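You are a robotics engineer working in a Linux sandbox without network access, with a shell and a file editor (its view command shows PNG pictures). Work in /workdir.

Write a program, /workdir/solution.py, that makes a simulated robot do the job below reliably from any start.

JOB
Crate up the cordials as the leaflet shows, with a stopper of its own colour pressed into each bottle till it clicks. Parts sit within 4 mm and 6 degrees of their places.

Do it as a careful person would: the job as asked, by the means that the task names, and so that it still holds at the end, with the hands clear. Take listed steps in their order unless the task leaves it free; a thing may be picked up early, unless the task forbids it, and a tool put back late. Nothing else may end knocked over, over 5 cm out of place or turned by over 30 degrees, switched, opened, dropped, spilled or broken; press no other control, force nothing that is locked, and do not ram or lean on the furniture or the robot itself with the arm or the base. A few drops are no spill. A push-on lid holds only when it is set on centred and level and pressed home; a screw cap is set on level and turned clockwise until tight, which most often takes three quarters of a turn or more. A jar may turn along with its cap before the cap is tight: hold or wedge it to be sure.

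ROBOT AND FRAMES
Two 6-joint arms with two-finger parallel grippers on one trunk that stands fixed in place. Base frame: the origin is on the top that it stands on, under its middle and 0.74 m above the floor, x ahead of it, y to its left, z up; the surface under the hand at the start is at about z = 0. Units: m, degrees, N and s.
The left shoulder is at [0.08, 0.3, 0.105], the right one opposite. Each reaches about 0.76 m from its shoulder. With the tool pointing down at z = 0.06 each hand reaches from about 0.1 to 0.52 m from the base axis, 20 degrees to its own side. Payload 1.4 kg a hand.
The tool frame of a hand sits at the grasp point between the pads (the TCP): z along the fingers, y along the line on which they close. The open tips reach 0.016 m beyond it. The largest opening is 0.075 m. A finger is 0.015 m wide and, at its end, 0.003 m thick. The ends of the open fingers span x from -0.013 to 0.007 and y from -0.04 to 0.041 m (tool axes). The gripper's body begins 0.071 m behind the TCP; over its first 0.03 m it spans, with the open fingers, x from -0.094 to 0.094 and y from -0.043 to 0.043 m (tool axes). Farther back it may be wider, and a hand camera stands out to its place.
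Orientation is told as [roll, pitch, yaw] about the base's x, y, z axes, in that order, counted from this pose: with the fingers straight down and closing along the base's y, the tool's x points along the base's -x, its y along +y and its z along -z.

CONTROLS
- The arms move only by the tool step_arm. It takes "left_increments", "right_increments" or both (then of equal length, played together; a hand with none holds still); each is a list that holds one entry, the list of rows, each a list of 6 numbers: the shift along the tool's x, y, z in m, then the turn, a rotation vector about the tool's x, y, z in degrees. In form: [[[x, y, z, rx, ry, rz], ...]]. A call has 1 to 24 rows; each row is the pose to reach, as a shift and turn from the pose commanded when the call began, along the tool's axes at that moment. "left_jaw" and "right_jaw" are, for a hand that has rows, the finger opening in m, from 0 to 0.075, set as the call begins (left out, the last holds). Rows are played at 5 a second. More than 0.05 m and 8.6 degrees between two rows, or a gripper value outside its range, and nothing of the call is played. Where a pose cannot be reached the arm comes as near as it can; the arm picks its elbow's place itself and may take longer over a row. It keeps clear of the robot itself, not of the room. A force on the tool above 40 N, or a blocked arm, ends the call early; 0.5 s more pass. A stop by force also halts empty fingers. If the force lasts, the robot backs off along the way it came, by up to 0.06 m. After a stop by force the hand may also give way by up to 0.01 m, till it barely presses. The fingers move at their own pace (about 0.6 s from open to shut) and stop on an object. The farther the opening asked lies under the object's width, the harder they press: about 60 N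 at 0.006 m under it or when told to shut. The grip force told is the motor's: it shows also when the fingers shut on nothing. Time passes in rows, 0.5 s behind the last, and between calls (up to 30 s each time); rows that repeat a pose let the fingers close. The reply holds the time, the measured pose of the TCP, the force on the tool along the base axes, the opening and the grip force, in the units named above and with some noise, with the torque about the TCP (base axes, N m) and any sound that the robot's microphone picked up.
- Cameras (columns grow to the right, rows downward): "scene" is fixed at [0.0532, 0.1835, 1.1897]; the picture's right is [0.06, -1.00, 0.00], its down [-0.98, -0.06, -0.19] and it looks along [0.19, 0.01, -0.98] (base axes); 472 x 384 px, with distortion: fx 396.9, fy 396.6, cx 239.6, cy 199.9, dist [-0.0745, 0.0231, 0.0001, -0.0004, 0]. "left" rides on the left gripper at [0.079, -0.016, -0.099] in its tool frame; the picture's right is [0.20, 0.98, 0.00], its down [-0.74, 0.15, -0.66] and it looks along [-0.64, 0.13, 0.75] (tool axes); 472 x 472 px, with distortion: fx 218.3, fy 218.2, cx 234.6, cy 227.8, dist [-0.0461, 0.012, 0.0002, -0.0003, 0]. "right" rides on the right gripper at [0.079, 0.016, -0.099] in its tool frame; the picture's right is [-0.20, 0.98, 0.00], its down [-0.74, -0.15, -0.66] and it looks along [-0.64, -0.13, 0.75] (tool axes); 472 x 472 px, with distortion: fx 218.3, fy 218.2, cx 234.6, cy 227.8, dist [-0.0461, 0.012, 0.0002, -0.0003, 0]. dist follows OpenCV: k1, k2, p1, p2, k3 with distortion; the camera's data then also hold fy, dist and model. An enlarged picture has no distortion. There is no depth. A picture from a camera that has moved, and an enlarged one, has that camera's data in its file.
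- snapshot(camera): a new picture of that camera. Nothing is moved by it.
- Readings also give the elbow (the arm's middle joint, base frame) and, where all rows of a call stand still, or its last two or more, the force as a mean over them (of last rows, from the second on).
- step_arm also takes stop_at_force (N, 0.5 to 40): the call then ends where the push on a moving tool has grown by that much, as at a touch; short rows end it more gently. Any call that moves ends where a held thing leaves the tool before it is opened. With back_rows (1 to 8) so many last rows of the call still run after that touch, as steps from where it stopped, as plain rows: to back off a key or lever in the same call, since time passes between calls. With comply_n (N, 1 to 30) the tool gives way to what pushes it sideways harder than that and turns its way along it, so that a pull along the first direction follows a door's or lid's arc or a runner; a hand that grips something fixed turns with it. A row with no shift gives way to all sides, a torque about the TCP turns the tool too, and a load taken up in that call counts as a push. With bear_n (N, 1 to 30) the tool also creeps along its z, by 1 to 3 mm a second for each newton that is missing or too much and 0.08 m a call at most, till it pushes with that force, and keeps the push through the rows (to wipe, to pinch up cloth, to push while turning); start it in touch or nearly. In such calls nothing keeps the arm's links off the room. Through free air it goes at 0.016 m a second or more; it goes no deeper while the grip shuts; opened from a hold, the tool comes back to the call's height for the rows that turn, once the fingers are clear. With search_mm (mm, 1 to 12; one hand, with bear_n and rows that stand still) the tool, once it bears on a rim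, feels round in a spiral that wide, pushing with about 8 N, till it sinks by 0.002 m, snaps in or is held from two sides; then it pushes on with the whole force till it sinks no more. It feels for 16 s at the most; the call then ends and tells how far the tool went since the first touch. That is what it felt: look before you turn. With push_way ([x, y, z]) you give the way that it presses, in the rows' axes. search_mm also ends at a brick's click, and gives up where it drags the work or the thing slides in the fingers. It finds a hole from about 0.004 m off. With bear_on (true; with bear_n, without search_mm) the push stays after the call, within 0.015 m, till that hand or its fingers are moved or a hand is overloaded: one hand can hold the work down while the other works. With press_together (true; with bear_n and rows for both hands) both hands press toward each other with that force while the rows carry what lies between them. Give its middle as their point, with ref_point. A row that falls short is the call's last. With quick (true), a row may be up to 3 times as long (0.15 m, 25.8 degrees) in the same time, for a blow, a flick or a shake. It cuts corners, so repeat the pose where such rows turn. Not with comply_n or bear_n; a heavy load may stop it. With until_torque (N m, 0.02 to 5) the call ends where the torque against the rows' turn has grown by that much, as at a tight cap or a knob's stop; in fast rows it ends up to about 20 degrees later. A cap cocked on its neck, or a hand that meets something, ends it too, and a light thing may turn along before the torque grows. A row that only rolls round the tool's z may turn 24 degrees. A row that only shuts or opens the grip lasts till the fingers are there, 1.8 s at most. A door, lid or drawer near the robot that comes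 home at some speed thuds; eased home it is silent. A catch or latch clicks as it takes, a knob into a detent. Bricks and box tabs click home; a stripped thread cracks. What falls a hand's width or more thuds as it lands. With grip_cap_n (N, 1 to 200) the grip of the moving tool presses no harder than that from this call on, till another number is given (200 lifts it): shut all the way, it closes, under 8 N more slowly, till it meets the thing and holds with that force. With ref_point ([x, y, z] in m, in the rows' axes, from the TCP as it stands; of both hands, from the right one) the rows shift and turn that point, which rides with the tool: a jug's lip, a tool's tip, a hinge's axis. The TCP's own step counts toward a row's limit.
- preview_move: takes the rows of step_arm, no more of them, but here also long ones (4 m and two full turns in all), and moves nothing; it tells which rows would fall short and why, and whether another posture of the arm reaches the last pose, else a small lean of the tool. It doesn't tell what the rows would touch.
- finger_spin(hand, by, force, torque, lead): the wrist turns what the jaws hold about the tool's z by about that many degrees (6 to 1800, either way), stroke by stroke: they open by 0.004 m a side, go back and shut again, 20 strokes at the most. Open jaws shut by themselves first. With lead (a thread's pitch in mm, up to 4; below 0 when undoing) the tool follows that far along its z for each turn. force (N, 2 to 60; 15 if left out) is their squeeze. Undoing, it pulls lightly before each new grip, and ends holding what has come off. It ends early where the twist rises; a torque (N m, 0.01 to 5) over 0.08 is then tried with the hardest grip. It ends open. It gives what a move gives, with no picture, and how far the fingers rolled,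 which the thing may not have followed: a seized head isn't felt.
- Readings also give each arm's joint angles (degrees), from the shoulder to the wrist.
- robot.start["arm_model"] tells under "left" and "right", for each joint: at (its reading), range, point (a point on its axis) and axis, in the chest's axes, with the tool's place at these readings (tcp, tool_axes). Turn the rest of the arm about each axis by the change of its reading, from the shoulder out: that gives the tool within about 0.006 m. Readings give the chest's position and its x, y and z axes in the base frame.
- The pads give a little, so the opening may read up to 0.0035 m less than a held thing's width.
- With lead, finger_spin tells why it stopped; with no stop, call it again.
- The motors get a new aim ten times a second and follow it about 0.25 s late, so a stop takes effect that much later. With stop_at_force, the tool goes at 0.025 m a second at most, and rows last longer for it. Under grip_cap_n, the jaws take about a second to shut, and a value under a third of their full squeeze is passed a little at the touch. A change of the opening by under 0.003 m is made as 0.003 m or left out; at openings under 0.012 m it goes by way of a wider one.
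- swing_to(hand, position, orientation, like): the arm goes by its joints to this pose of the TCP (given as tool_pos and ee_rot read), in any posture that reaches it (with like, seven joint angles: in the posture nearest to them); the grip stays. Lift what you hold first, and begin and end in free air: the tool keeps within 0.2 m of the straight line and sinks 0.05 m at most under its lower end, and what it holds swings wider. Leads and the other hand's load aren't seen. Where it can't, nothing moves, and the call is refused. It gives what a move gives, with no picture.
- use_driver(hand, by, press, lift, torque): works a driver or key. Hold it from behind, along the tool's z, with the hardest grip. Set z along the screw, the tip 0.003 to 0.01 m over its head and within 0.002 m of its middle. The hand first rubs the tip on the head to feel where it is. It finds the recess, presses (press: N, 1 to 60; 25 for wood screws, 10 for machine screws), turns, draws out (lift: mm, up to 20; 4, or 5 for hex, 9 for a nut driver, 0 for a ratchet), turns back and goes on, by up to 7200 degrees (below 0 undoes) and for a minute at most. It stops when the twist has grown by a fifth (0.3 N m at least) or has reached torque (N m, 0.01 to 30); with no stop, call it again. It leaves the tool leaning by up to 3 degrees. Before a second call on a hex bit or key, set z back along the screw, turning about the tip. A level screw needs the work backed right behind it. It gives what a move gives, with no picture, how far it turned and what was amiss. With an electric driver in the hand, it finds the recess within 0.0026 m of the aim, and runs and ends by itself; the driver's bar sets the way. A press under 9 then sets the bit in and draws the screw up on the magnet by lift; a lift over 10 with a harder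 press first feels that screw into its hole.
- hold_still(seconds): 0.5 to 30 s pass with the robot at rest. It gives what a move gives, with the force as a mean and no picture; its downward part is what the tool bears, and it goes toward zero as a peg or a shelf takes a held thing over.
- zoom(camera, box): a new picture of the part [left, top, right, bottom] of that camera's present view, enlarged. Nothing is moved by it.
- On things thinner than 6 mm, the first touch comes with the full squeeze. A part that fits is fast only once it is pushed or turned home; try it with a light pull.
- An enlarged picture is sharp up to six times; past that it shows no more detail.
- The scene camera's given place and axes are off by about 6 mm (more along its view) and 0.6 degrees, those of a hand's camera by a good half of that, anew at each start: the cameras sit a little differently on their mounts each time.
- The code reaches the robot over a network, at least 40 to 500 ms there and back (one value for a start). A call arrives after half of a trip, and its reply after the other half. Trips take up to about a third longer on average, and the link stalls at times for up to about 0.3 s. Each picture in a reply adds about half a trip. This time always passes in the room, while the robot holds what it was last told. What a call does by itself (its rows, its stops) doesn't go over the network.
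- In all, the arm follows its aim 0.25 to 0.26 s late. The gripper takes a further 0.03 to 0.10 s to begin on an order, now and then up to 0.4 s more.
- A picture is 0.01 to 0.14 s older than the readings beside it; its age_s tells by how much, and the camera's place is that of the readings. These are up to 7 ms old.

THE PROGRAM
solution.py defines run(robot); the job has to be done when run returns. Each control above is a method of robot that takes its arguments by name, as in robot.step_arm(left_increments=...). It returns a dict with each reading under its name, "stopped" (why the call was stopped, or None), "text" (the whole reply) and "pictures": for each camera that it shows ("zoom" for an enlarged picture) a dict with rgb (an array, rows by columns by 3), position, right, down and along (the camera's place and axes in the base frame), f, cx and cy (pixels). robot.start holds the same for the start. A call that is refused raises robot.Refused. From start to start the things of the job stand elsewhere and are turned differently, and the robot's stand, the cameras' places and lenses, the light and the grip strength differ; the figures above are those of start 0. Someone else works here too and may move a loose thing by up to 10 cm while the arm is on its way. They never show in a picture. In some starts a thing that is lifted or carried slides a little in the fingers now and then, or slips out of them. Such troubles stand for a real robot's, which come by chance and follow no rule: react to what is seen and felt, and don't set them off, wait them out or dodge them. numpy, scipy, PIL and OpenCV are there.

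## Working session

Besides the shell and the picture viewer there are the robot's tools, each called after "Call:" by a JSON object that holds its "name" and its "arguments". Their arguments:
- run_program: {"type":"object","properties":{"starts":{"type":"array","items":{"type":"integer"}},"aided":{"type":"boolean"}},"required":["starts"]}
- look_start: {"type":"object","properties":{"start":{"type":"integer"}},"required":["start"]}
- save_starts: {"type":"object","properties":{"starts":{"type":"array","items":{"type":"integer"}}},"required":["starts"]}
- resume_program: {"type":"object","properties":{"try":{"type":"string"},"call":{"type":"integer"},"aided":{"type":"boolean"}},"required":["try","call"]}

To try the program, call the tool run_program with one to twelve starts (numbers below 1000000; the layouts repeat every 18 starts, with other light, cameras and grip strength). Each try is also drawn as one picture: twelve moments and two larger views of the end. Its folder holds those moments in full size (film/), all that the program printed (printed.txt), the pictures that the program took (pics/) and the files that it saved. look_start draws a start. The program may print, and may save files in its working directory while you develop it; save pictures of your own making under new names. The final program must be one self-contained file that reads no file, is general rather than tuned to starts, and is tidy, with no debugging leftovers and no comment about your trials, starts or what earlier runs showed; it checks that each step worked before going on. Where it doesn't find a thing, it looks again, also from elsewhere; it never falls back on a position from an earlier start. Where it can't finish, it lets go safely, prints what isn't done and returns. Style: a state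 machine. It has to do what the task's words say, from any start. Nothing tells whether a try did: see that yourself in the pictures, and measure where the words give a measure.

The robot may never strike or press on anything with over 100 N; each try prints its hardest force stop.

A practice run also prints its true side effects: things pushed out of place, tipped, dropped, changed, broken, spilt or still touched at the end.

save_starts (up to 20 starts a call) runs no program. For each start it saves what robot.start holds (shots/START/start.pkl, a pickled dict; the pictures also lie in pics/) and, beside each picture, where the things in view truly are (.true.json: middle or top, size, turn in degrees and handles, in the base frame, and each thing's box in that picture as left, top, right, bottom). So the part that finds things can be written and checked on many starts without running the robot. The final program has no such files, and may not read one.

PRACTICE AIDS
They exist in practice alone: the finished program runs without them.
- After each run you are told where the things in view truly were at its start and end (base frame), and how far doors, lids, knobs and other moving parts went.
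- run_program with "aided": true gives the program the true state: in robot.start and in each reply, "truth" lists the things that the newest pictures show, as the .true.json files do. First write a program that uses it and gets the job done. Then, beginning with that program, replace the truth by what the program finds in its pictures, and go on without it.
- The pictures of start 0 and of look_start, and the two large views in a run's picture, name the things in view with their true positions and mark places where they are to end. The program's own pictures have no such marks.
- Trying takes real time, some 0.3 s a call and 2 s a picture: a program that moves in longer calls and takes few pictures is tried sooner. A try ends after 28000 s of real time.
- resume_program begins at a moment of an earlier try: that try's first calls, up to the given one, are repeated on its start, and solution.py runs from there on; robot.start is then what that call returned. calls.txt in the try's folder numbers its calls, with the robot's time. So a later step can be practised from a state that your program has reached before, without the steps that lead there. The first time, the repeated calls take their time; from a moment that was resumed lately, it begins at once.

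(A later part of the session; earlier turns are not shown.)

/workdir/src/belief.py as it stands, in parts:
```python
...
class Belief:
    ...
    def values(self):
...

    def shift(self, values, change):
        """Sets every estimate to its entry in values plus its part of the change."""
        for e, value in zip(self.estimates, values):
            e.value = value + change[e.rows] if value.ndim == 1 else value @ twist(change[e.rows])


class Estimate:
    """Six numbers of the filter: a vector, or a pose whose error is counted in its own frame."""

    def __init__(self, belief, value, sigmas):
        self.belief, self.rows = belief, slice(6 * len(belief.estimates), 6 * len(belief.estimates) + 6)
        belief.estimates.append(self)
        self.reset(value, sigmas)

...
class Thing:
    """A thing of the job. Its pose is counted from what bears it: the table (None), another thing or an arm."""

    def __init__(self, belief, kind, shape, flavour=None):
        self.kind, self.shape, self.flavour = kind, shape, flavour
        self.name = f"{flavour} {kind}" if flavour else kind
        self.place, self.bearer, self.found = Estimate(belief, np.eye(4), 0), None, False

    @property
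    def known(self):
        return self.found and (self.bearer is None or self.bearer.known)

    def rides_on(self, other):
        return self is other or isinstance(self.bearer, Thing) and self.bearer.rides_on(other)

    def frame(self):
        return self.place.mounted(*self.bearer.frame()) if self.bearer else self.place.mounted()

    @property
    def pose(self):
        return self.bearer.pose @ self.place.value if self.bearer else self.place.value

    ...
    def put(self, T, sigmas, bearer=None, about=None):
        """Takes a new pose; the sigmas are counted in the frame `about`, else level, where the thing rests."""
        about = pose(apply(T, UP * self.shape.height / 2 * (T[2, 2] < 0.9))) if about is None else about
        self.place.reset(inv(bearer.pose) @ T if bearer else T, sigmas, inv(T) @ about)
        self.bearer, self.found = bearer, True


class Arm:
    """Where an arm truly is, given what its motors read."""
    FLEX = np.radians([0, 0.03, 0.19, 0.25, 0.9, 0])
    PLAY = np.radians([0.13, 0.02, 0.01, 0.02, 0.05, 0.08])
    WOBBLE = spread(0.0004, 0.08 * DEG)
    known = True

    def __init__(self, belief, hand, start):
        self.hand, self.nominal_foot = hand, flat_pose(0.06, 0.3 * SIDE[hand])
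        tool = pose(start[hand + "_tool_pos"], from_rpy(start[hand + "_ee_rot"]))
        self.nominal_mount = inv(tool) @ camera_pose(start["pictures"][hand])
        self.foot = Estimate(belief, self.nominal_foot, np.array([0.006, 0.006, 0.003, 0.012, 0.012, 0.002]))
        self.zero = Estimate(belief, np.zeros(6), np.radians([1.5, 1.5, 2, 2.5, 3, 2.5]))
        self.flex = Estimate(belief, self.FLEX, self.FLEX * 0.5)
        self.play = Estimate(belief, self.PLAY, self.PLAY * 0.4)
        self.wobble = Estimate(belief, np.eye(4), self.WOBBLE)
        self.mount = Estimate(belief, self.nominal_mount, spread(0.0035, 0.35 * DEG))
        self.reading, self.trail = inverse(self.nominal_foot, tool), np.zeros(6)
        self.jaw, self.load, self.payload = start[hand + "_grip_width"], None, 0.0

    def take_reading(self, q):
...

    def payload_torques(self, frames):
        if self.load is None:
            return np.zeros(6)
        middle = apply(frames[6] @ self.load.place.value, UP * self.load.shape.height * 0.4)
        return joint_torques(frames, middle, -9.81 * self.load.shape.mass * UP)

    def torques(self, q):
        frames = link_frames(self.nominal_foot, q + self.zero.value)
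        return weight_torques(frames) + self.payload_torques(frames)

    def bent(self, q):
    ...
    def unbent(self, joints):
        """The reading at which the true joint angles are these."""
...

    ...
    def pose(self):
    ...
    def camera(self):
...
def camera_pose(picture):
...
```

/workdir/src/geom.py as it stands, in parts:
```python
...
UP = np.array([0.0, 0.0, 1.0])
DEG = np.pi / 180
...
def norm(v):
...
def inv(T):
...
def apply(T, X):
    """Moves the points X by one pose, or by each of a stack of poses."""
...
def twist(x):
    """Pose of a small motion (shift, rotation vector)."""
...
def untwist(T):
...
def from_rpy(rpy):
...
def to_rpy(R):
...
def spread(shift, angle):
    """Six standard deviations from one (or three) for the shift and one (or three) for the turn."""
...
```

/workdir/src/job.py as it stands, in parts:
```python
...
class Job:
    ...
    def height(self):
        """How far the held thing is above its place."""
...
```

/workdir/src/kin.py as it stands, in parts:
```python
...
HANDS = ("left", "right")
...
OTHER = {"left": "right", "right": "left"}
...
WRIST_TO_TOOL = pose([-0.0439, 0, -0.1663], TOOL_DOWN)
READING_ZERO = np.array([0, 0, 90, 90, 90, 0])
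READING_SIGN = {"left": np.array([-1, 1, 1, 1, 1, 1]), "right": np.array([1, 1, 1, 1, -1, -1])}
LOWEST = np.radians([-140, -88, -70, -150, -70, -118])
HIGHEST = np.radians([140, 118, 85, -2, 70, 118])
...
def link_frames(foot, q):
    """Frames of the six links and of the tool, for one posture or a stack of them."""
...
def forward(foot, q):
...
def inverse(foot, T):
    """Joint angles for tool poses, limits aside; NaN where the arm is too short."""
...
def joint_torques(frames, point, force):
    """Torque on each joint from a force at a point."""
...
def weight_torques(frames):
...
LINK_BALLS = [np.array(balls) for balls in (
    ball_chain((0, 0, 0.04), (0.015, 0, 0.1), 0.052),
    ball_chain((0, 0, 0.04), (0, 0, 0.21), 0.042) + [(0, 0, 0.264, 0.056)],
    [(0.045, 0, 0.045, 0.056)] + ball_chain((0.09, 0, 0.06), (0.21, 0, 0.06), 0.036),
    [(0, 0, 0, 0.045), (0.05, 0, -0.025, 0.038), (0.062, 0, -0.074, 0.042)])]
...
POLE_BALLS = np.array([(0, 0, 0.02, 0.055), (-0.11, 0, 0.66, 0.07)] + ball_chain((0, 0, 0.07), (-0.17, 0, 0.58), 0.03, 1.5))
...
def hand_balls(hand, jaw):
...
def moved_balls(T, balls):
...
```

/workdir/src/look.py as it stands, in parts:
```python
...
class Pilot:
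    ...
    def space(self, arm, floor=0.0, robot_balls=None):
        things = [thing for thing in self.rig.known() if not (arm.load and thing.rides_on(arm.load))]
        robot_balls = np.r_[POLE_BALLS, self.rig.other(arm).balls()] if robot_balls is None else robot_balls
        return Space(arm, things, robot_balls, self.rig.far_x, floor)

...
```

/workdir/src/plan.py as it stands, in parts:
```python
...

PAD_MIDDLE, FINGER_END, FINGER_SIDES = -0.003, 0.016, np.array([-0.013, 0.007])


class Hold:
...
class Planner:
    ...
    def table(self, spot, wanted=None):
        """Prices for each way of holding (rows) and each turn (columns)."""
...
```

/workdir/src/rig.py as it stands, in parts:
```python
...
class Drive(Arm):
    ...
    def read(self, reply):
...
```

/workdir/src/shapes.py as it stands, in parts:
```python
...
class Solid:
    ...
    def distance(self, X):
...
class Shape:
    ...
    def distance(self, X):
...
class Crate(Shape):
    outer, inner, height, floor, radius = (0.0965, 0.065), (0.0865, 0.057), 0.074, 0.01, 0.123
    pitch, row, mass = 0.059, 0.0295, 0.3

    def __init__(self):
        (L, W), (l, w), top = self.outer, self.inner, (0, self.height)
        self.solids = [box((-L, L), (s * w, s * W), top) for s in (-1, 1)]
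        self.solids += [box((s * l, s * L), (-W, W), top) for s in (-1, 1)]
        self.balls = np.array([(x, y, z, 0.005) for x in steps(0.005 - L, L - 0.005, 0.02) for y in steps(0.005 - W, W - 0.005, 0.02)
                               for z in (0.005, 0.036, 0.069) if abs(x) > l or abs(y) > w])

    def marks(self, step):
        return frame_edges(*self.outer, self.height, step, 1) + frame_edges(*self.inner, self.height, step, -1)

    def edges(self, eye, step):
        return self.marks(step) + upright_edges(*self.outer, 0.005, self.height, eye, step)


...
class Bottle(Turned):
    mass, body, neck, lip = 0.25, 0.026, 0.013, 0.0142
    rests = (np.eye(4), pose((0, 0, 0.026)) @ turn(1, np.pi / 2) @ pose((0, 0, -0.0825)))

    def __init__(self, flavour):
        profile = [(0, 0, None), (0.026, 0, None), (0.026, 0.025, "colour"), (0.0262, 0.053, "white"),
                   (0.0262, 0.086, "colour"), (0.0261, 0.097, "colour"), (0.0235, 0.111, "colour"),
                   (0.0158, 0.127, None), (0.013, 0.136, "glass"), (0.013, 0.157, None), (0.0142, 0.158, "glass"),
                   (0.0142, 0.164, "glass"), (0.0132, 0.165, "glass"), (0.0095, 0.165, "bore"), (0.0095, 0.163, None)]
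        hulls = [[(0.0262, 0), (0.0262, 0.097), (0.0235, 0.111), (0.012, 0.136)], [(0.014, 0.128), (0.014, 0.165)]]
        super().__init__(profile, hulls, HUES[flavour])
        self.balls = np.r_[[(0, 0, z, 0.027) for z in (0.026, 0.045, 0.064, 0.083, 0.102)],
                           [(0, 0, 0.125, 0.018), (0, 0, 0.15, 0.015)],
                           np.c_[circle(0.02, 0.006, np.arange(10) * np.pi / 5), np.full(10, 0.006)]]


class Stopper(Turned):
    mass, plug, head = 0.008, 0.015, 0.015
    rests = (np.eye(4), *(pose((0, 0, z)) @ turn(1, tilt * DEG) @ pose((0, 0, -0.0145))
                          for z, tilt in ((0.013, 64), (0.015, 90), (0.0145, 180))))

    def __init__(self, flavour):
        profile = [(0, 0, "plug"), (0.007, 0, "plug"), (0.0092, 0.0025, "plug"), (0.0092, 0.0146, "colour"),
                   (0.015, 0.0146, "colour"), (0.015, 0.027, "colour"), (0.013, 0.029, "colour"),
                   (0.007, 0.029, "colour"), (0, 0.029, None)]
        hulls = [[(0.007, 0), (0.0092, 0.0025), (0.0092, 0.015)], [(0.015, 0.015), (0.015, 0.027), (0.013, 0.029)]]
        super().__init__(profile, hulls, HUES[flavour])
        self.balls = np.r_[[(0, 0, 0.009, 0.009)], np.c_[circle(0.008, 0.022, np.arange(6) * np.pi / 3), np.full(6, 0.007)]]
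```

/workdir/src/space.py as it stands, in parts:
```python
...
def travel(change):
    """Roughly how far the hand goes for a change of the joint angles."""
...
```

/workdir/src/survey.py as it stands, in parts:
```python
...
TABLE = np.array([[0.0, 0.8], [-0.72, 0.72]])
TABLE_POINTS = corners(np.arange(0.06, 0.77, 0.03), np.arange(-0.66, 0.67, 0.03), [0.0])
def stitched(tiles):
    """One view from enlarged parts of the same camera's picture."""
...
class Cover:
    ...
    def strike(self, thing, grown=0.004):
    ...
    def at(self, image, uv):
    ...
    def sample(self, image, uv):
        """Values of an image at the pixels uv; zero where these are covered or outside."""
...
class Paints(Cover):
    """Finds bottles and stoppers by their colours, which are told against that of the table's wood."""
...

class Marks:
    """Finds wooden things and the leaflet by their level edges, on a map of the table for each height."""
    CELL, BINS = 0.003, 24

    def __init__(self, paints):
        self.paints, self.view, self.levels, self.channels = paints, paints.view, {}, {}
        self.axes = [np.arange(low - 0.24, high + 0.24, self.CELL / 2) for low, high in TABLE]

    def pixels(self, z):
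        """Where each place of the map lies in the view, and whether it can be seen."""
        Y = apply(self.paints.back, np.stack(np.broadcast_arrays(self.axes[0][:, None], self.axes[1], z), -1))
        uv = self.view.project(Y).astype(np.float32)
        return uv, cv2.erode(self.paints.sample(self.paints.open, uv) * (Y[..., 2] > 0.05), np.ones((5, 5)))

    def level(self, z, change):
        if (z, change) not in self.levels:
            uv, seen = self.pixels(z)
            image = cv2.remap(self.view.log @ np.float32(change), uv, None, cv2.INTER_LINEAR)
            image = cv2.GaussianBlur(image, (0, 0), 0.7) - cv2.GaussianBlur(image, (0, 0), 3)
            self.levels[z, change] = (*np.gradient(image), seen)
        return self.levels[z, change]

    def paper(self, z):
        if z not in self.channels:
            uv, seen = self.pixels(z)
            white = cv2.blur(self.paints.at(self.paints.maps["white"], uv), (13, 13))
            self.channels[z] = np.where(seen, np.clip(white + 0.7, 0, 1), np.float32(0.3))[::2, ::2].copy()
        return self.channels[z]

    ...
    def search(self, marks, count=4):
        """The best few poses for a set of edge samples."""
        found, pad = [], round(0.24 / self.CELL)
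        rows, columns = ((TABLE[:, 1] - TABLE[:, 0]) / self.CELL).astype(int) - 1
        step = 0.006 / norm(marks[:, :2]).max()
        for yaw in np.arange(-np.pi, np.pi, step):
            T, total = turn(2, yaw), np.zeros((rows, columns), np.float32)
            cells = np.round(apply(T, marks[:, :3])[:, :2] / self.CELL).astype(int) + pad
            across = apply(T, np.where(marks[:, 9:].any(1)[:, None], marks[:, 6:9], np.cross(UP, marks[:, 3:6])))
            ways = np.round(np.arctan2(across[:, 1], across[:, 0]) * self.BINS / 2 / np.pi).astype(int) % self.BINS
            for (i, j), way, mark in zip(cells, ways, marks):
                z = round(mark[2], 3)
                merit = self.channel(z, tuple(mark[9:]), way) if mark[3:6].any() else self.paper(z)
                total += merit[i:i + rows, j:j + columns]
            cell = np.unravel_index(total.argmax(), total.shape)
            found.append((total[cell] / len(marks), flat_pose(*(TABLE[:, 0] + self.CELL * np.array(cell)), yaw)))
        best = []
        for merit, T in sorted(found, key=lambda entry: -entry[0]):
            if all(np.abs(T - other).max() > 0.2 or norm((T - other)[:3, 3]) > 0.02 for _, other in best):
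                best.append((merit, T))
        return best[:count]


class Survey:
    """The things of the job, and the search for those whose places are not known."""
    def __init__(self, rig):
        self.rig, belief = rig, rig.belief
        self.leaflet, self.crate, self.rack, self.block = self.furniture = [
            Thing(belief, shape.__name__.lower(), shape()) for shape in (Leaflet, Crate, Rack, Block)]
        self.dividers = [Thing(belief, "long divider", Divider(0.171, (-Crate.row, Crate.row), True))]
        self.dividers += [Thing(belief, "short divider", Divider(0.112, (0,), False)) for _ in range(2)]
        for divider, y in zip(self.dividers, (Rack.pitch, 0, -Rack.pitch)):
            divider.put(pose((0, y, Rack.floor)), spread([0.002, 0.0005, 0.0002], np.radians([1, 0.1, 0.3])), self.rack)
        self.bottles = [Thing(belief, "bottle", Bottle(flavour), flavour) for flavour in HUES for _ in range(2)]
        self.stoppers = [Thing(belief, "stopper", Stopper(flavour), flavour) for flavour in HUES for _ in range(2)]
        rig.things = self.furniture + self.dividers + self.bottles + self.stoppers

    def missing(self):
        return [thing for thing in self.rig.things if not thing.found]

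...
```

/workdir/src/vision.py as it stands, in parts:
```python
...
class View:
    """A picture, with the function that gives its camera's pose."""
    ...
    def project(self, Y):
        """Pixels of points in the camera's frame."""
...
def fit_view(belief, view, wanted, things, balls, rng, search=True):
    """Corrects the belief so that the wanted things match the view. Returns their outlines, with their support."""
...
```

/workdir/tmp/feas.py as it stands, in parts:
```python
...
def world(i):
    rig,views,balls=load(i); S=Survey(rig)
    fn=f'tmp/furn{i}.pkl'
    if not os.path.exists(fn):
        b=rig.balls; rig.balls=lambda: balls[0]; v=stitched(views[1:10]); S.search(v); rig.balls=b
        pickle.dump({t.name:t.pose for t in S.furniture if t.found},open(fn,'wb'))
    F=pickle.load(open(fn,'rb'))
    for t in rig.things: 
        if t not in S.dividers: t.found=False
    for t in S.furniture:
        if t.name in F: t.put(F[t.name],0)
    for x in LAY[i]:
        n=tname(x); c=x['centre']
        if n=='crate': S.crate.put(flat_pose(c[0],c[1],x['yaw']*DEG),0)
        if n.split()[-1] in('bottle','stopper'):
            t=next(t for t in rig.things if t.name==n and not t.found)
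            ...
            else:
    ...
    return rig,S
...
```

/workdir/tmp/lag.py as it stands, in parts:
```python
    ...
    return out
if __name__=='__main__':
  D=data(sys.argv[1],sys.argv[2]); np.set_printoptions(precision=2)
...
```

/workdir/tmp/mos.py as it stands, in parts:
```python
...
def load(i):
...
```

View /workdir/tmp/a.png

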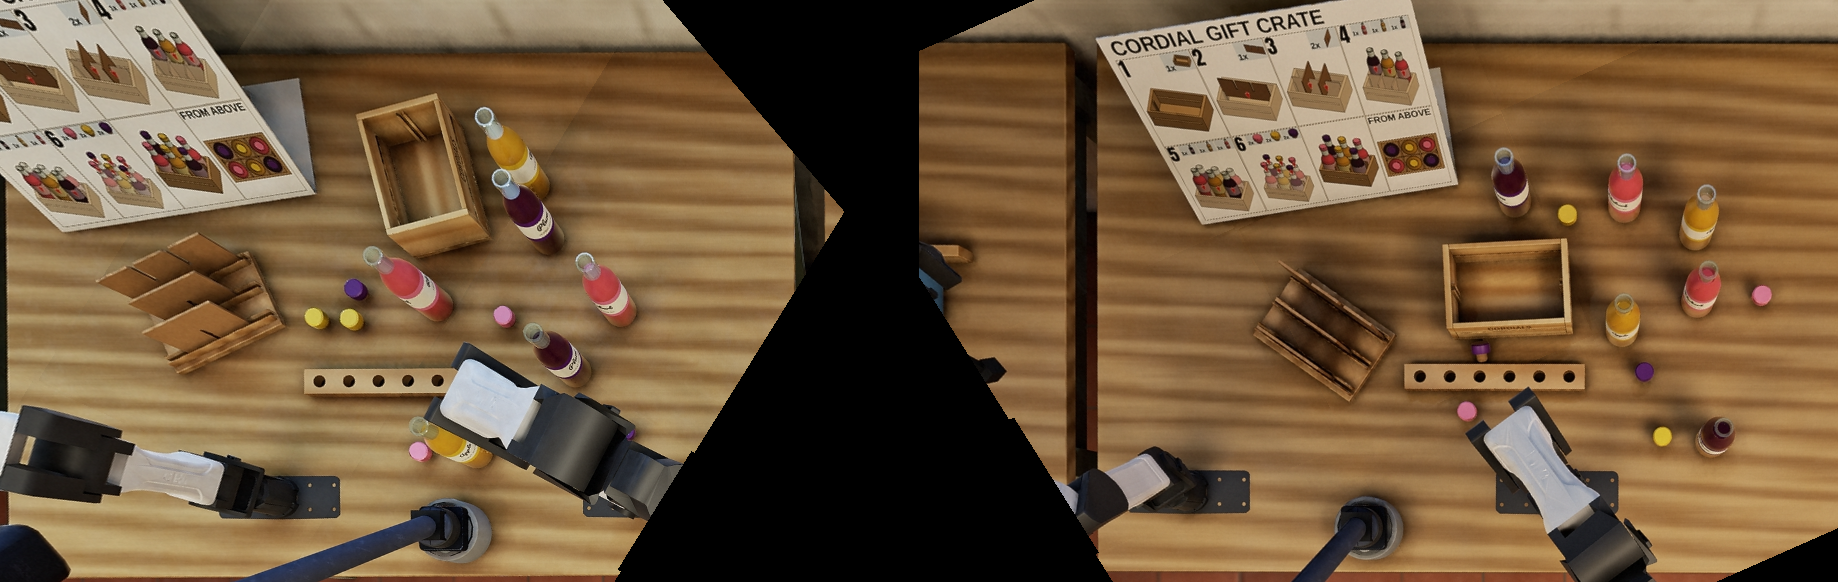

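```bash
cd /workdir; cp -r src tmp/src_015; cat > tmp/ed1.py <<'E'
import re
def sub(fn,a,b,n=1):
    s=open(fn).read(); assert s.count(a)>=1,(fn,a); assert n==0 or s.count(a)==n,(fn,a,s.count(a)); open(fn,'w').write(s.replace(a,b))
if __name__=='__main__':
    sub('src/shapes.py','0.074, 0.01, 0.123','0.074, 0.008, 0.123')
    sub('src/shapes.py','pitch, row, mass = 0.059, 0.0295, 0.3','pitch, row, mass = 0.059, 0.0295, 0.0')
    sub('src/shapes.py','mass, body, neck, lip = 0.25, 0.026, 0.013, 0.0142','mass = 0.38')
    sub('src/shapes.py','mass, plug, head = 0.008, 0.015, 0.015','mass, plug = 0.008, 0.015')
    f='src/belief.py'
    sub(f,'''else value @ twist(change[e.rows])

''','''else value @ twist(change[e.rows])

    def save(self):
        return self.values(), self.covariance.copy()

    def restore(self, saved):
        self.covariance = saved[1].copy()
        self.shift(saved[0], np.zeros(self.SIZE))

''')
    sub(f,'''        self.bearer, self.found = bearer, True

''','''        self.bearer, self.found = bearer, True

    def loosen(self, scale):
        """Allows for a shift that was not seen: a slide in the fingers, play in its place, a push over the table."""
        frame = self.pose
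        if isinstance(self.bearer, Arm):
            frame, sigmas = self.bearer.pose, spread([0.004, 0.0003, 0.004], np.radians([0.7, 6, 0.7]))
        elif self.bearer:
            sigmas = spread([0.0015, 0.0015, 0.003], np.radians([2, 2, 1]))
        elif frame[2, 2] > 0.9:
            sigmas = spread([0.008, 0.008, 0], np.radians([0, 0, 4]))
        else:
            frame, sigmas = pose(self.middle), spread([0.008, 0.008, 0.0005], np.radians([3, 3, 15]))
        self.place.loosen(sigmas * scale, inv(self.pose) @ frame)

''')
    sub(f,'''    def rides_on(self, other):''','''    @property
    def root(self):
        return self.bearer.root if isinstance(self.bearer, Thing) else self

    def rides_on(self, other):''')
    sub(f,'self.jaw, self.load, self.payload = start[hand + "_grip_width"], None, 0.0','self.jaw, self.load, self.push = start[hand + "_grip_width"], None, 0.0')
    sub(f,'''    def payload_torques(self, frames):
        if self.load is None:
            return np.zeros(6)
        middle = apply(frames[6] @ self.load.place.value, UP * self.load.shape.height * 0.4)
        return joint_torques(frames, middle, -9.81 * self.load.shape.mass * UP)

    def torques(self, q):
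        frames = link_frames(self.nominal_foot, q + self.zero.value)
        return weight_torques(frames) + self.payload_torques(frames)
''','''    def load_torques(self, frames):
        """Torques from the weight of what is held, and from pushing it straight down on to something."""
        if self.load is None:
            return np.zeros(6)
        middle = apply(frames[6] @ self.load.place.value, UP * self.load.shape.height * 0.4)
        return joint_torques(frames, middle, (self.push - 9.81 * self.load.shape.mass) * UP)

    def torques(self, q):
        frames = link_frames(self.nominal_foot, q + self.zero.value)
        return weight_torques(frames) + self.load_torques(frames)
''')
E
./py tmp/ed1.py; grep -n "\.body\|\.neck\|\.lip\|\.head" src/*.py; awk '$1>=540&&$1<=565' runs/015_start11/log.txt | grep -v verdict | cut -c1-5,12-150 | sed 's/  */ /g'; cat tmp/lag.py | head -40
```

```text
 540 fit left stopper n73 s0.69 err[ 8.5 -2.8 -0.4] tilt 0.0/0
 541 glide l miss [ 0.5 -0.5 1.3] push 0.0 F [0. 0. 2.] jaw 52.4 tilt 0.4
 542 CARRY
 543 glide l miss [-1. -0.2 -6.1] h -137.1 push 0.0 F [-1. 1. -2.] jaw 29.1 tilt 0.5
 544 fit left stopper n67 s0.75 err[ 9.8 -3.2 -0.6] tilt 1.0/1 miss [ 40.3 233.6 -136.1]
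 546 go left [-27. 23. -31. -26. 1. 3.] miss [ 0.6 -0.7 -0.5] bias [-0.1 -0.2 -0. -0.2 0.2 0.2]
 546 LOWER
 547 fit left stopper n66 s0.77 err[ 4.7 -3.9 -0.3] tilt 0.1/2 | bottle n88 s0.42 err[ 2.9 -2.7 -0.5] tilt 0.1/0 miss [ 1. -1.2 32.2]
 548 fit right stopper n47 s0.42 err[ 4. -3.7 -0. ] tilt 0.1/2 | bottle n63 s0.54 err[ 2.9 -2.7 -0.5] tilt 0.1/0 miss [ 0.3 -1. 32.5]
 549 glide l miss [-0.4 -0.1 -0.8] h 20.2 push 0.0 F [ 2. -1. 1.] jaw 28.8 tilt 0.2
 550 fit left stopper n65 s0.81 err[ 5.5 -4.3 -0.7] tilt 0.3/2 | bottle n68 s0.50 err[ 2.9 -2.7 -0.5] tilt 0.2/0 miss [ 0.8 -0.5 19.7]
 551 fit right stopper n47 s0.34 err[ 5.5 -4.3 -0.7] tilt 0.1/2 | bottle n58 s0.50 err[ 2.9 -2.7 -0.5] tilt 0.2/0 miss [ 0.8 -0.5 19.7]
 552 glide l miss [-0.2 0.3 -1.2] h 19.8 push 0.0 F [ 2. -1. 1.] jaw 28.8 tilt 0.3
 553 glide l miss [ 0.3 -0.4 -0.1] h 15.7 push 0.0 F [ 4. -3. 3.] jaw 28.8 tilt 0.1
 554 glide l miss [ 0.4 -0.4 0.6] h 12.3 push 0.0 F [ 4. -2. 2.] jaw 28.8 tilt 0.2
 555 glide l miss [ 1.4 -0.8 2.3] h 10.6 push 0.0 F [ 4. -2. 4.] jaw 28.8 tilt 0.5
 556 glide l miss [-1.3 0.6 -4.1] h 2.5 push 3.0 F [ 2. -1. 2.] jaw 28.8 tilt 0.5
 557 glide l miss [ 1.6 -1.1 2.8] h 1.3 push 3.0 F [ 4. -2. 6.] jaw 28.8 tilt 0.5
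 558 glide l miss [ 1.7 -1.2 3.3] h 0.6 push 6.0 F [ 4. -2. 9.] jaw 28.8 tilt 0.8
 559 glide l miss [ 1.1 -0.5 3.2] h -0.2 push 9.0 F [ 1. -0. 12.] jaw 28.8 tilt 0.7
 560 glide l miss [ 0.3 -0.4 3.1] h -1.1 push 12.0 F [ 2. -2. 15.] jaw 28.8 tilt 0.7
 561 glide l miss [-0. -0.1 3. ] h -2.1 push 15.0 F [ 1. -0. 17.] jaw 28.8 tilt 0.7
 562 TEXT heard: snap
 562 glide l miss [-0.4 0.5 2.8] h -3.3 push 18.0 F [-3. -0. 15.] jaw 28.8 tilt 0.3
 563 glide l miss [-1.8 1.3 -1.1] h -8.4 push 21.0 F [-0. -1. 21.] jaw 28.8 tilt 0.4
 564 glide l miss [-1.4 1.1 1.9] h -10.5 push 21.0 F [ 1. -1. 24.] jaw 28.8 tilt 0.2
 565 glide l miss [-1.1 1. 4. ] h -10.5 push 21.0 F [ 1. -1. 24.] jaw 28.8 tilt 0.2
from dev import *
from rig import *
def data(run,hand):
    R=Replay(run); foot=flat_pose(.06,.3*SIDE[hand]); P=lambda r:pose(r[hand+'_tool_pos'],from_rpy(r[hand+'_ee_rot']))
    aimT=P(R.start); q0=inverse(foot,aimT); out=[]
    for k,(n,kw,r) in enumerate(R.log):
        if k==0 or isinstance(r,str) or 'left_tool_pos' not in r: continue
        q=inverse(foot,P(r))
        if n=='swing_to' and kw['hand']==hand: aimT=pose(kw['position'],from_rpy(kw['orientation']))
        elif hand+'_increments' in kw:
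            rows=kw[hand+'_increments'][0]; a0=inverse(foot,aimT); A=[inverse(foot,aimT@twist(np.r_[x[:3],np.array(x[3:])*DEG])) for x in rows]
            x=np.array(rows[-1]); aimT=aimT@twist(np.r_[x[:3],x[3:]*DEG])
            fr=link_frames(foot,q); lever=joint_torques(fr,fr[6,:3,3],UP)
            if not r['stopped'] and len(rows)>1 and rows[-1]==rows[-2]: out.append(dict(k=k,lag=(A[-1]-q)/DEG,move=(q-q0)/DEG,dAim=(A[-1]-a0)/DEG,jaw=r[hand+'_grip_width'],F=r[hand+'_ft_force'][2],z=fr[6,2,3],lever=lever,n=len(rows),grav=weight_torques(fr)))
        q0=q
    return out
if __name__=='__main__':
  D=data(sys.argv[1],sys.argv[2]); np.set_printoptions(precision=2)
  free=[d for d in D if (d['jaw']<.006 or d['jaw']>.035 or .02<d['jaw']<.024) and abs(d['F'])<5]
  edges=[-99,-5,-1.5,-.5,-.15,-.04,.04,.15,.5,1.5,5,99]
  for j in range(6):
    m=np.array([d['move'][j] for d in free]); l=np.array([d['lag'][j] for d in free])
    print(j,' '.join('%5.2f±%.2f(%2d)'%(l[s].mean(),l[s].std(),s.sum()) if s.sum()>1 else ' '*14 for a,b in zip(edges,edges[1:]) for s in [(m>a)&(m<=b)]))
  B=[d for d in D if .025<d['jaw']<.027 and d['z']>.24]
  for j in (1,2,3):
    X=np.array([[d['lever'][j],np.sign(d['move'][j])] for d in B if abs(d['move'][j])>.15]); y=np.array([d['lag'][j] for d in B if abs(d['move'][j])>.15])
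    c=np.linalg.lstsq(X,y,rcond=None)[0]; print(j,len(y),'m*g/K deg/m',c,'mass',c[0]*DEG*[80,80,80,10][j]/9.81,np.std(X@c-y))
```

```bash
cd /workdir; cat > tmp/ed2.py <<'E'
from ed1 import sub
f='src/belief.py'
sub(f,'''        middle = apply(frames[6] @ self.load.place.value, UP * self.load.shape.height * 0.4)
        return joint_torques(frames, middle, (self.push - 9.81 * self.load.shape.mass) * UP)
''','''        middle = apply(frames[6] @ self.load.place.value, UP * self.load.shape.height * 0.4)
        pads = apply(frames[6], (PAD_MIDDLE, 0, 0.009 * (self.load.kind == "stopper")))
        return joint_torques(frames, middle, -9.81 * self.load.shape.mass * UP) + joint_torques(frames, pads, self.push * UP)
''')
sub('src/kin.py','READING_ZERO =','PAD_MIDDLE, FINGER_END, FINGER_SIDES = -0.003, 0.016, np.array([-0.013, 0.007])\nREADING_ZERO =')
sub('src/plan.py','''PAD_MIDDLE, FINGER_END, FINGER_SIDES = -0.003, 0.016, np.array([-0.013, 0.007])

''','')
E
PYTHONPATH=tmp ./py tmp/ed2.py; cat py
cat > src/rig.py <<'E'
from space import *

# ---------------------------------------------------------------- driving the arms


class Trouble(Exception):
    """A step did not work as meant."""


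class Drive(Arm):
    """Moves an arm. A joint trails its aim by its friction, so the aim runs that far ahead of where it should be."""
    FRICTION = np.radians([0.17, 0.33, 0.41, 0.41, 0.3, 0.3])
    STIFFNESS = np.array([80, 80, 80, 10, 10, 10.0])

    def __init__(self, rig, hand):
        super().__init__(rig.belief, hand, rig.robot.start)
        self.rig, self.aim, self.way, self.bias = rig, self.reading.copy(), np.zeros(6), np.zeros(6)
        self.held_width = 0.0

    def read(self, reply):
        T = pose(reply[self.hand + "_tool_pos"], from_rpy(reply[self.hand + "_ee_rot"]))
        q = inverse(self.nominal_foot, T)
        if np.isnan(q).any():
            q = np.radians((np.delete(reply[self.hand + "_joint angles"], 2) - READING_ZERO) * READING_SIGN[self.hand])
        self.take_reading(q)
        self.jaw = reply[self.hand + "_grip_width"]

    @property
    def lost_load(self):
        return self.load is not None and self.jaw < 0.45 * self.held_width

    def sag(self, q):
        """How far the aim must lie off a reading to bear the load and to push."""
        return -self.load_torques(link_frames(self.nominal_foot, q + self.zero.value)) / self.STIFFNESS

    def send(self, aims, jaw=None):
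        """Plays one row for each aim."""
        while len(aims):
            poses = inv(forward(self.nominal_foot, self.aim)) @ forward(self.nominal_foot, np.array(aims[:24]))
            rows = [untwist(T) for T in poses]
            count = next((k for k, row in enumerate(rows) if norm(row[3:]) > 2.4), len(rows))
            rows = [[float(v) for v in np.r_[row[:3], row[3:] / DEG]] for row in rows[:count]]
            grip = {} if jaw is None else {self.hand + "_jaw": float(jaw)}
            for aim in aims[:count]:
                rest = aims[count - 1] - aim
                self.trail = np.where(np.abs(rest) > 1.5 * DEG, np.sign(rest), self.trail)
            reply = self.rig.call("step_arm", **{self.hand + "_increments": [rows]}, **grip)
            self.aim, aims, jaw = aims[count - 1], aims[count:], None
            if reply["stopped"] or "out of reach" in reply["text"]:
                self.regain()
                raise Trouble(f"the {self.hand} arm was stopped")
            if self.lost_load:
                raise Trouble(f"the {self.load.name} has slipped out")

    def regain(self):
        """Makes the aim known again after a stop, by sending the arm to where it is."""
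        joints, self.push = self.joints, 0.0
        self.rig.call("hold_still", seconds=0.5)
        aim = np.clip(self.unbent(joints) + self.sag(self.reading) * (not self.lost_load), LOWEST, HIGHEST)
        T, like = forward(self.nominal_foot, aim), aim / DEG * READING_SIGN[self.hand] + READING_ZERO
        self.rig.call("swing_to", hand=self.hand, position=[float(v) for v in T[:3, 3]], orientation=to_rpy(T[:3, :3]),
                      like=[float(v) for v in np.insert(like, 2, 0)])
        self.aim, self.way, self.bias = aim, np.zeros(6), np.zeros(6)

    def follow(self, path, stride=0.035, jaw=None, learn=0.5, push=None):
        """Goes along a path of true postures, gently at both ends, while the downward push changes to a new value."""
        push = self.push if push is None else push
        lengths = np.r_[0, np.cumsum(np.maximum(travel(np.diff(path, axis=0)), 1e-9))]
        count = int(np.ceil(max(lengths[-1] / stride + 0.5, abs(push - self.push) / 3)))
        shares = np.convolve(np.ones(count), [0.25, 0.5, 0.25]) if count > 1 else np.array([0.7, 0.3])
        marks = np.unique(np.r_[np.cumsum(shares) / shares.sum() * lengths[-1], lengths[1:-1]])
        postures = np.array([np.interp(marks, lengths, joint) for joint in np.transpose(path)]).T
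        aims, last = [], self.reading
        for joints, self.push in zip(postures, np.interp(marks, lengths[[0, -1]], [self.push, push])):
            q = self.unbent(joints)
            moves = np.abs(q - last) > 0.04 * DEG
            self.way, last = np.where(moves, np.sign(q - last), self.way), np.where(moves, q, last)
            aims.append(np.clip(q + self.sag(q) + self.bias + self.way * self.FRICTION, LOWEST, HIGHEST))
        aims, self.push = self.within_row_limits(aims), push
        self.send(aims + aims[-1:], jaw)
        self.bias = self.bias + learn * np.clip(q - self.reading, -0.7 * DEG, 0.7 * DEG)

    def within_row_limits(self, aims):
        rows, last = [], self.aim
        for aim in aims:
            step = untwist(inv(forward(self.nominal_foot, last)) @ forward(self.nominal_foot, aim))
            rows += list(np.linspace(last, aim, int(max(norm(step[:3]) / 0.045, norm(step[3:]) / (7.5 * DEG))) + 2)[1:])
            last = aim
        return rows

    def posture_for(self, T):
        return inverse(self.foot.value, T @ inv(self.wobble.value))

    def glide(self, T, stride=0.012, **options):
        """Takes the tool along a straight line to a pose."""
        start = self.pose
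        step = untwist(inv(start) @ T)
        shares = np.linspace(0, 1, int(norm(step[:3]) / 0.02) + 2)
        path = self.posture_for(start @ np.array([twist(step * share) for share in shares]))
        if np.isnan(path).any():
            raise Trouble(f"the {self.hand} arm is too short")
        self.follow(path, stride, **options)

    def miss(self, T, points):
        """How far points that ride on the tool are from where they would be with the tool at T."""
        return apply(self.pose, points) - apply(T, points)

    def settle(self, T, points=np.zeros((1, 3)), tolerance=0.0008):
        """Corrects the aim till these points on the tool are where they should be. Height counts for less."""
        for _ in range(5):
            if norm(self.miss(T, points) * [1, 1, 0.4]).max() < tolerance:
                break
            self.glide(T)

    def grip(self, jaw):
        self.send([self.aim] * 5, jaw)

    def let_go(self, jaw):
        """Opens the fingers, once what they hold bears its own weight."""
        if self.load and not self.lost_load:
            self.glide(self.pose, learn=0, push=9.81 * self.load.shape.mass)
        self.load, self.push = None, 0.0
        self.grip(jaw)

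    def on_tool(self, jaw=0.0):
        """Balls of the hand, as open as it is or is to be, and of what it holds."""
        balls = hand_balls(self.hand, max(jaw, self.jaw))
        return np.r_[balls, moved_balls(self.load.place.value, self.load.shape.balls)] if self.load else balls


class Rig:
    """The robot: both arms, the cameras, and the things that they have found."""
    FAR_X = 0.78

    def __init__(self, robot):
        self.robot, self.belief, self.rng = robot, Belief(), np.random.default_rng(0)
        self.arms = {hand: Drive(self, hand) for hand in HANDS}
        self.lenses = {name: View(robot.start["pictures"][name], None) for name in CAMERAS}
        self.scene = Estimate(self.belief, camera_pose(robot.start["pictures"]["scene"]),
                              np.array([0.006, 0.006, 0.01, 0.011, 0.011, 0.011]))
        for name, lens in self.lenses.items():
            lens.camera = self.arms[name].camera if name in HANDS else self.scene.mounted
        self.things, self.heard, self.woods = [], "", {}

    def call(self, name, **arguments):
        try:
            reply = getattr(self.robot, name)(**arguments)
        except self.robot.Refused as refusal:
            raise Trouble(f"{name} was refused: {refusal}") from refusal
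        if "left_tool_pos" in reply:
            for arm in self.arms.values():
                arm.read(reply)
        self.heard += str(reply.get("heard") or "")
        return reply

    def balls(self):
        return np.concatenate([arm.balls() for arm in self.arms.values()] + [POLE_BALLS])

    def fixed_balls(self, arm):
        """The parts of the robot that are in an arm's way wherever the other arm is."""
        return np.r_[POLE_BALLS, self.other(arm).balls()[:len(LINK_BALLS[0])]]

    def other(self, arm):
        return self.arms[OTHER[arm.hand]]

    def known(self):
        return [thing for thing in self.things if thing.known]

    def picture(self, name, middle=None, half=None):
        """A view from a camera: whole, or enlarged about a pixel."""
        lens = self.lenses[name]
        if middle is None:
            picture = self.call("snapshot", camera=name)["pictures"][name]
        else:
            half = np.clip(half, lens.size[0] / 12, lens.size[0] / 2) * lens.size / lens.size[0]
            middle = np.clip(middle, half, lens.size - half)
            frame = [int(round(v)) for v in np.r_[middle - half, middle + half]]
            picture = self.call("zoom", camera=name, box=frame)["pictures"]["zoom"]
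        if name in HANDS:
            arm = self.arms[name]
            q = inverse(arm.nominal_foot, camera_pose(picture) @ inv(arm.nominal_mount))
            arm.take_reading(np.where(np.isnan(q), arm.reading, q))
        return View(picture, lens.camera)

    def picture_of(self, name, points):
        """A view from a camera, enlarged to just hold these points."""
        lens = self.lenses[name]
        uv = np.clip(lens.pixels(points), 0, lens.size)
        least = lens.size[0] / 2 * lens.focal[0] / norm(points.mean(0) - lens.camera()[0][:3, 3]) / 4000
        half = max(((uv.max(0) - uv.min(0)) * lens.size[0] / lens.size).max() / 2 + 4, least)
        return self.picture(name) if half > lens.size[0] * 0.42 else self.picture(name, (uv.max(0) + uv.min(0)) / 2, half)

    def fit(self, view, wanted=None, search=True):
        wanted = wanted or [thing for thing in self.known() if thing.kind not in ("leaflet", "rack")]
        outlines = fit_view(self.belief, view, wanted, self.known(), self.balls, self.rng, search)
        return {outline.thing: outline for outline in outlines}
E
sed -i 's/^SIDE = /CAMERAS = HANDS + ("scene",)\nSIDE = /' src/kin.py; sed -i 's/rig\.far_x/rig.FAR_X/' src/look.py src/plan.py
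```

```text
#!/bin/bash
export PYTHONPATH=/workdir:/workdir/src:$PYTHONPATH OMP_NUM_THREADS=1 OPENBLAS_NUM_THREADS=1
exec python3 "$@"
```

```bash
cd /workdir; cat > tmp/ed3.py <<'E'
from ed1 import sub
f='src/rig.py'
sub(f,'''        joints, self.push = self.joints, 0.0
        self.rig.call("hold_still", seconds=0.5)
        aim = np.clip(self.unbent(joints) + self.sag(self.reading) * (not self.lost_load), LOWEST, HIGHEST)
''','''        self.aim, self.way, self.bias, self.push = self.reading, np.zeros(6), np.zeros(6), 0.0
        aim = np.clip(self.reading + self.sag(self.reading) * (not self.lost_load), LOWEST, HIGHEST)
''')
sub(f,'self.aim, self.way, self.bias = aim, np.zeros(6), np.zeros(6)','self.aim = aim')
f='src/survey.py'
s=open(f).read()
a=s.index('class Marks:'); b=s.index('    def level(self, z, change):')
s=s[:a]+'''class Marks:
    """Finds a wooden thing or the leaflet by its level edges, on a map of the table for each height."""
    CELL, BINS, BORDER = 0.003, 24, 0.24

    def __init__(self, paints):
        self.paints, self.view, self.levels, self.channels = paints, paints.view, {}, {}
        self.axes = [np.arange(low - self.BORDER + 1.75 * self.CELL, high + self.BORDER + 0.01, 4 * self.CELL)
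                     for low, high in TABLE]

    def pixels(self, z):
        """Where each place of a map of half cells lies in the view, and whether it can be seen."""
        Y = apply(self.paints.back, np.stack(np.broadcast_arrays(self.axes[0][:, None], self.axes[1], z), -1))
        uv = np.where(Y[..., 2:] > 0.05, self.view.project(Y), -1e4).astype(np.float32)
        uv = cv2.resize(uv, None, fx=8, fy=8)
        return uv, cv2.erode(cv2.remap(self.paints.open, uv, None, cv2.INTER_NEAREST), np.ones((5, 5)))

'''+s[b:]
s=s.replace('''white = cv2.blur(self.paints.at(self.paints.maps["white"], uv), (13, 13))''','''white = cv2.blur(cv2.remap(self.paints.maps["white"], uv, None, cv2.INTER_NEAREST), (13, 13))''')
s=s.replace('round(0.24 / self.CELL)','round(self.BORDER / self.CELL)')
a=s.index('    def missing(self):')
s=s[:a]+'''    def loose(self):
        """The things that the job still needs and that stand on the table by themselves."""
        racked = any(divider.bearer is self.rack for divider in self.dividers)
        things = [self.crate] + [self.rack] * racked + self.bottles + self.stoppers
        return [thing for thing in things if thing.bearer is None]

    def missing(self):
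        return [thing for thing in self.loose() if not thing.found]

    def lose(self, thing):
        """Gives up the belief in a thing's pose. It is likeliest to be found near where it was."""
        self.chances += np.exp(-norm(TABLE_POINTS - thing.middle * [1, 1, 0]) ** 2 / 0.15 ** 2) + 0.05
        thing.put(thing.pose, 0)
        thing.found = False

    def family(self, thing):
        return [other for other in self.rig.things if other.found and other.rides_on(thing)]

    def whole_scene(self):
        """The scene camera's view of the table, put together from enlarged parts."""
        lens = self.rig.lenses["scene"]
        middles = [lens.size * (u, v) for u in (0.2, 0.5, 0.8) for v in (0.2, 0.5, 0.8)]
        uv = lens.pixels(TABLE_POINTS)
        return stitched([self.rig.picture("scene", middle, 0.2 * lens.size[0]) for middle in middles
                         if (np.abs(uv - middle) < 0.17 * lens.size).all(1).any()])

    @staticmethod
    def suppose(thing, T, scale):
        if T is not None:
            thing.put(T, spread([0, 0, 0.0001], np.radians([0.05, 0.05, 0])))
        thing.loosen(scale)

    def trial(self, thing, T, scale, views):
        """Fits a guess to some views and takes it back. Returns how far it bears out each sample of the edges."""
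        saved, standing = self.rig.belief.save(), (thing.bearer, thing.found)
        self.suppose(thing, T, scale)
        trust = [outline.trust for view in views for outline in self.rig.fit(view, self.family(thing)).values()]
        self.rig.belief.restore(saved)
        thing.bearer, thing.found = standing
        return np.concatenate(trust + [[0]])

    def accept(self, thing, T, view):
        """Takes a guess, which tells nothing about the camera that it was made with."""
        covariance = self.rig.belief.covariance.copy()
        self.suppose(thing, T, 0.4)
        self.rig.fit(view, self.family(thing))
        self.rig.belief.covariance = covariance
        self.suppose(thing, thing.pose, 1)
        thing.place.loosen(spread([0.04, 0.04, 0], 0), inv(thing.pose) @ pose(thing.middle))
        self.rig.fit(view, self.family(thing), search=False)

    def vacant(self, thing, T):
        """Whether nothing known stands where the thing's middle would be."""
        middle = apply(T, UP * thing.shape.height / 2)[None]
        return all(other.shape.distance(apply(inv(other.pose), middle))[0] > 0 and norm(other.middle - middle[0]) > 0.02
                   for other in self.rig.known() if other is not thing)

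    def find_furniture(self, thing, paints):
        edges = thing.shape.marks(0.02)
        for divider in self.dividers:
            if divider.bearer is thing:
                M = divider.place.value
                edges += [np.c_[apply(M, e[:, :3]), e[:, 3:6] @ M[:3, :3].T, e[:, 6:9] @ M[:3, :3].T, e[:, 9:]]
                          for e in divider.shape.marks(0.015)[::2]]
        edges = np.concatenate(edges)
        edges[:, 2] = np.round(edges[:, 2] / 0.002) * 0.002
        guesses = [T for merit, T in Marks(paints).search(edges) if merit > 0.6 and self.vacant(thing, T)]
        trials = [(self.trial(thing, T, 0.4, [paints.view]), T) for T in guesses]
        trials = [(trust.sum(), T) for trust, T in trials if trust.sum() > 25 and trust.mean() > 0.5]
        if trials:
            self.accept(thing, max(trials, key=lambda trial: trial[0])[1], paints.view)

    def guesses(self, thing, paints):
        """Poses in which the thing may rest, each with the area of paint that speaks for it."""
        found = [paints.search(thing, rest, self.rig.rng) for rest in thing.shape.rests]
        return [(shown * (1 if T[2, 2] > 0.9 else 0.85), T) for T, shown, whole in filter(None, found)
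                if shown > 0.4 * whole and self.vacant(thing, T)]

    def find_painted(self, things, paints):
        """Finds missing bottles or stoppers, the most telling first."""
        best = {}
        while True:
            wanted = {thing.flavour: thing for thing in things if not thing.found}
            for flavour in sorted(wanted.keys() - best.keys()):
                best[flavour] = max(self.guesses(wanted[flavour], paints), key=lambda guess: guess[0], default=(0, None))
            flavour = max(wanted, key=lambda name: best[name][0], default=None)
            if flavour is None or not best[flavour][0]:
                return
            thing, T = wanted[flavour], best.pop(flavour)[1]
            if self.vacant(thing, T):
                self.accept(thing, T, paints.view)
                paints.strike(thing)

    def search(self, paints):
        """Looks for all that is missing in a view."""
        for thing in self.furniture:
            if not thing.found:
                self.find_furniture(thing, paints)
        for thing in self.rig.known():
            if thing.flavour or thing is self.leaflet:
                paints.strike(thing)
        for things in (self.bottles, self.stoppers):
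            self.find_painted(things, paints)
        Y = apply(paints.back, TABLE_POINTS)
        seen = (Y[:, 2] > 0.05) & (paints.sample(paints.open, paints.view.project(Y)) > 0)
        self.chances[seen] *= 0.4
'''
s=s.replace('''        rig.things = self.furniture + self.dividers + self.bottles + self.stoppers
''','''        rig.things = self.furniture + self.dividers + self.bottles + self.stoppers
        self.chances = np.exp(-norm(TABLE_POINTS - [0.35, 0, 0]) ** 4 / 0.6 ** 4)
''')
open(f,'w').write(s)
sub('tmp/sv.py','S.search(v)','S.search(Paints(v,rig))')
sub('tmp/feas.py','S.search(v)','S.search(Paints(v,rig))')
E
PYTHONPATH=tmp ./py tmp/ed3.py; /usr/bin/time -f %MKB ./py tmp/sv.py 0 1 2 3 4 5
```

```text
bash: /usr/bin/time: No such file or directory
```

```bash
cd /workdir; cat >> tmp/sv.py <<'E'
  import resource; print('maxrss',resource.getrusage(0).ru_maxrss//1024)
E
./py tmp/sv.py 0 1 2 3 4 5; ./py -c "
import resource,sys
sys.path.insert(0,'tmp')
from mos import *
from survey import *
print(resource.getrusage(0).ru_maxrss//1024)
rig,views,balls=load(0);print(resource.getrusage(0).ru_maxrss//1024); v=stitched(views[1:10]);print(v.size,resource.getrusage(0).ru_maxrss//1024); p=Paints(v,rig);print(resource.getrusage(0).ru_maxrss//1024)
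S=Survey(rig)
for t in S.furniture: S.find_furniture(t,p); print(resource.getrusage(0).ru_maxrss//1024)
"; free -m
```

```text
0 3.3s [] leaf [0.67 0.54]
1 3.0s ['MISS apple bottle', 'MISS plum stopper'] leaf [0.62 0.45]
2 3.3s ['rhubarb bottle e22 tilt 89/90 az -148/115'] leaf [0.64 0.3 ]
3 3.2s ['apple bottle e70 tilt 90/0 az 50/9', 'apple stopper e10 tilt 67/90 az 12/98', 'rhubarb stopper e891 tilt 0/0 az 0/-91', 'rhubarb stopper e877 tilt 0/0 az 150/-91'] leaf [0.63 0.27]
4 3.1s ['MISS plum bottle', 'MISS apple stopper', 'apple stopper e5 tilt 70/90 az -178/91'] leaf [0.67 0.14]
5 3.0s ['MISS block', 'MISS plum stopper', 'MISS rhubarb stopper'] leaf [0.67 0.43]
maxrss 297
83
126
[1161  942] 155
219
223
223
256
256
               total        used        free      shared  buff/cache   available
Mem:            3984         341        3522          13         342        3643
Swap:              0           0           0
```

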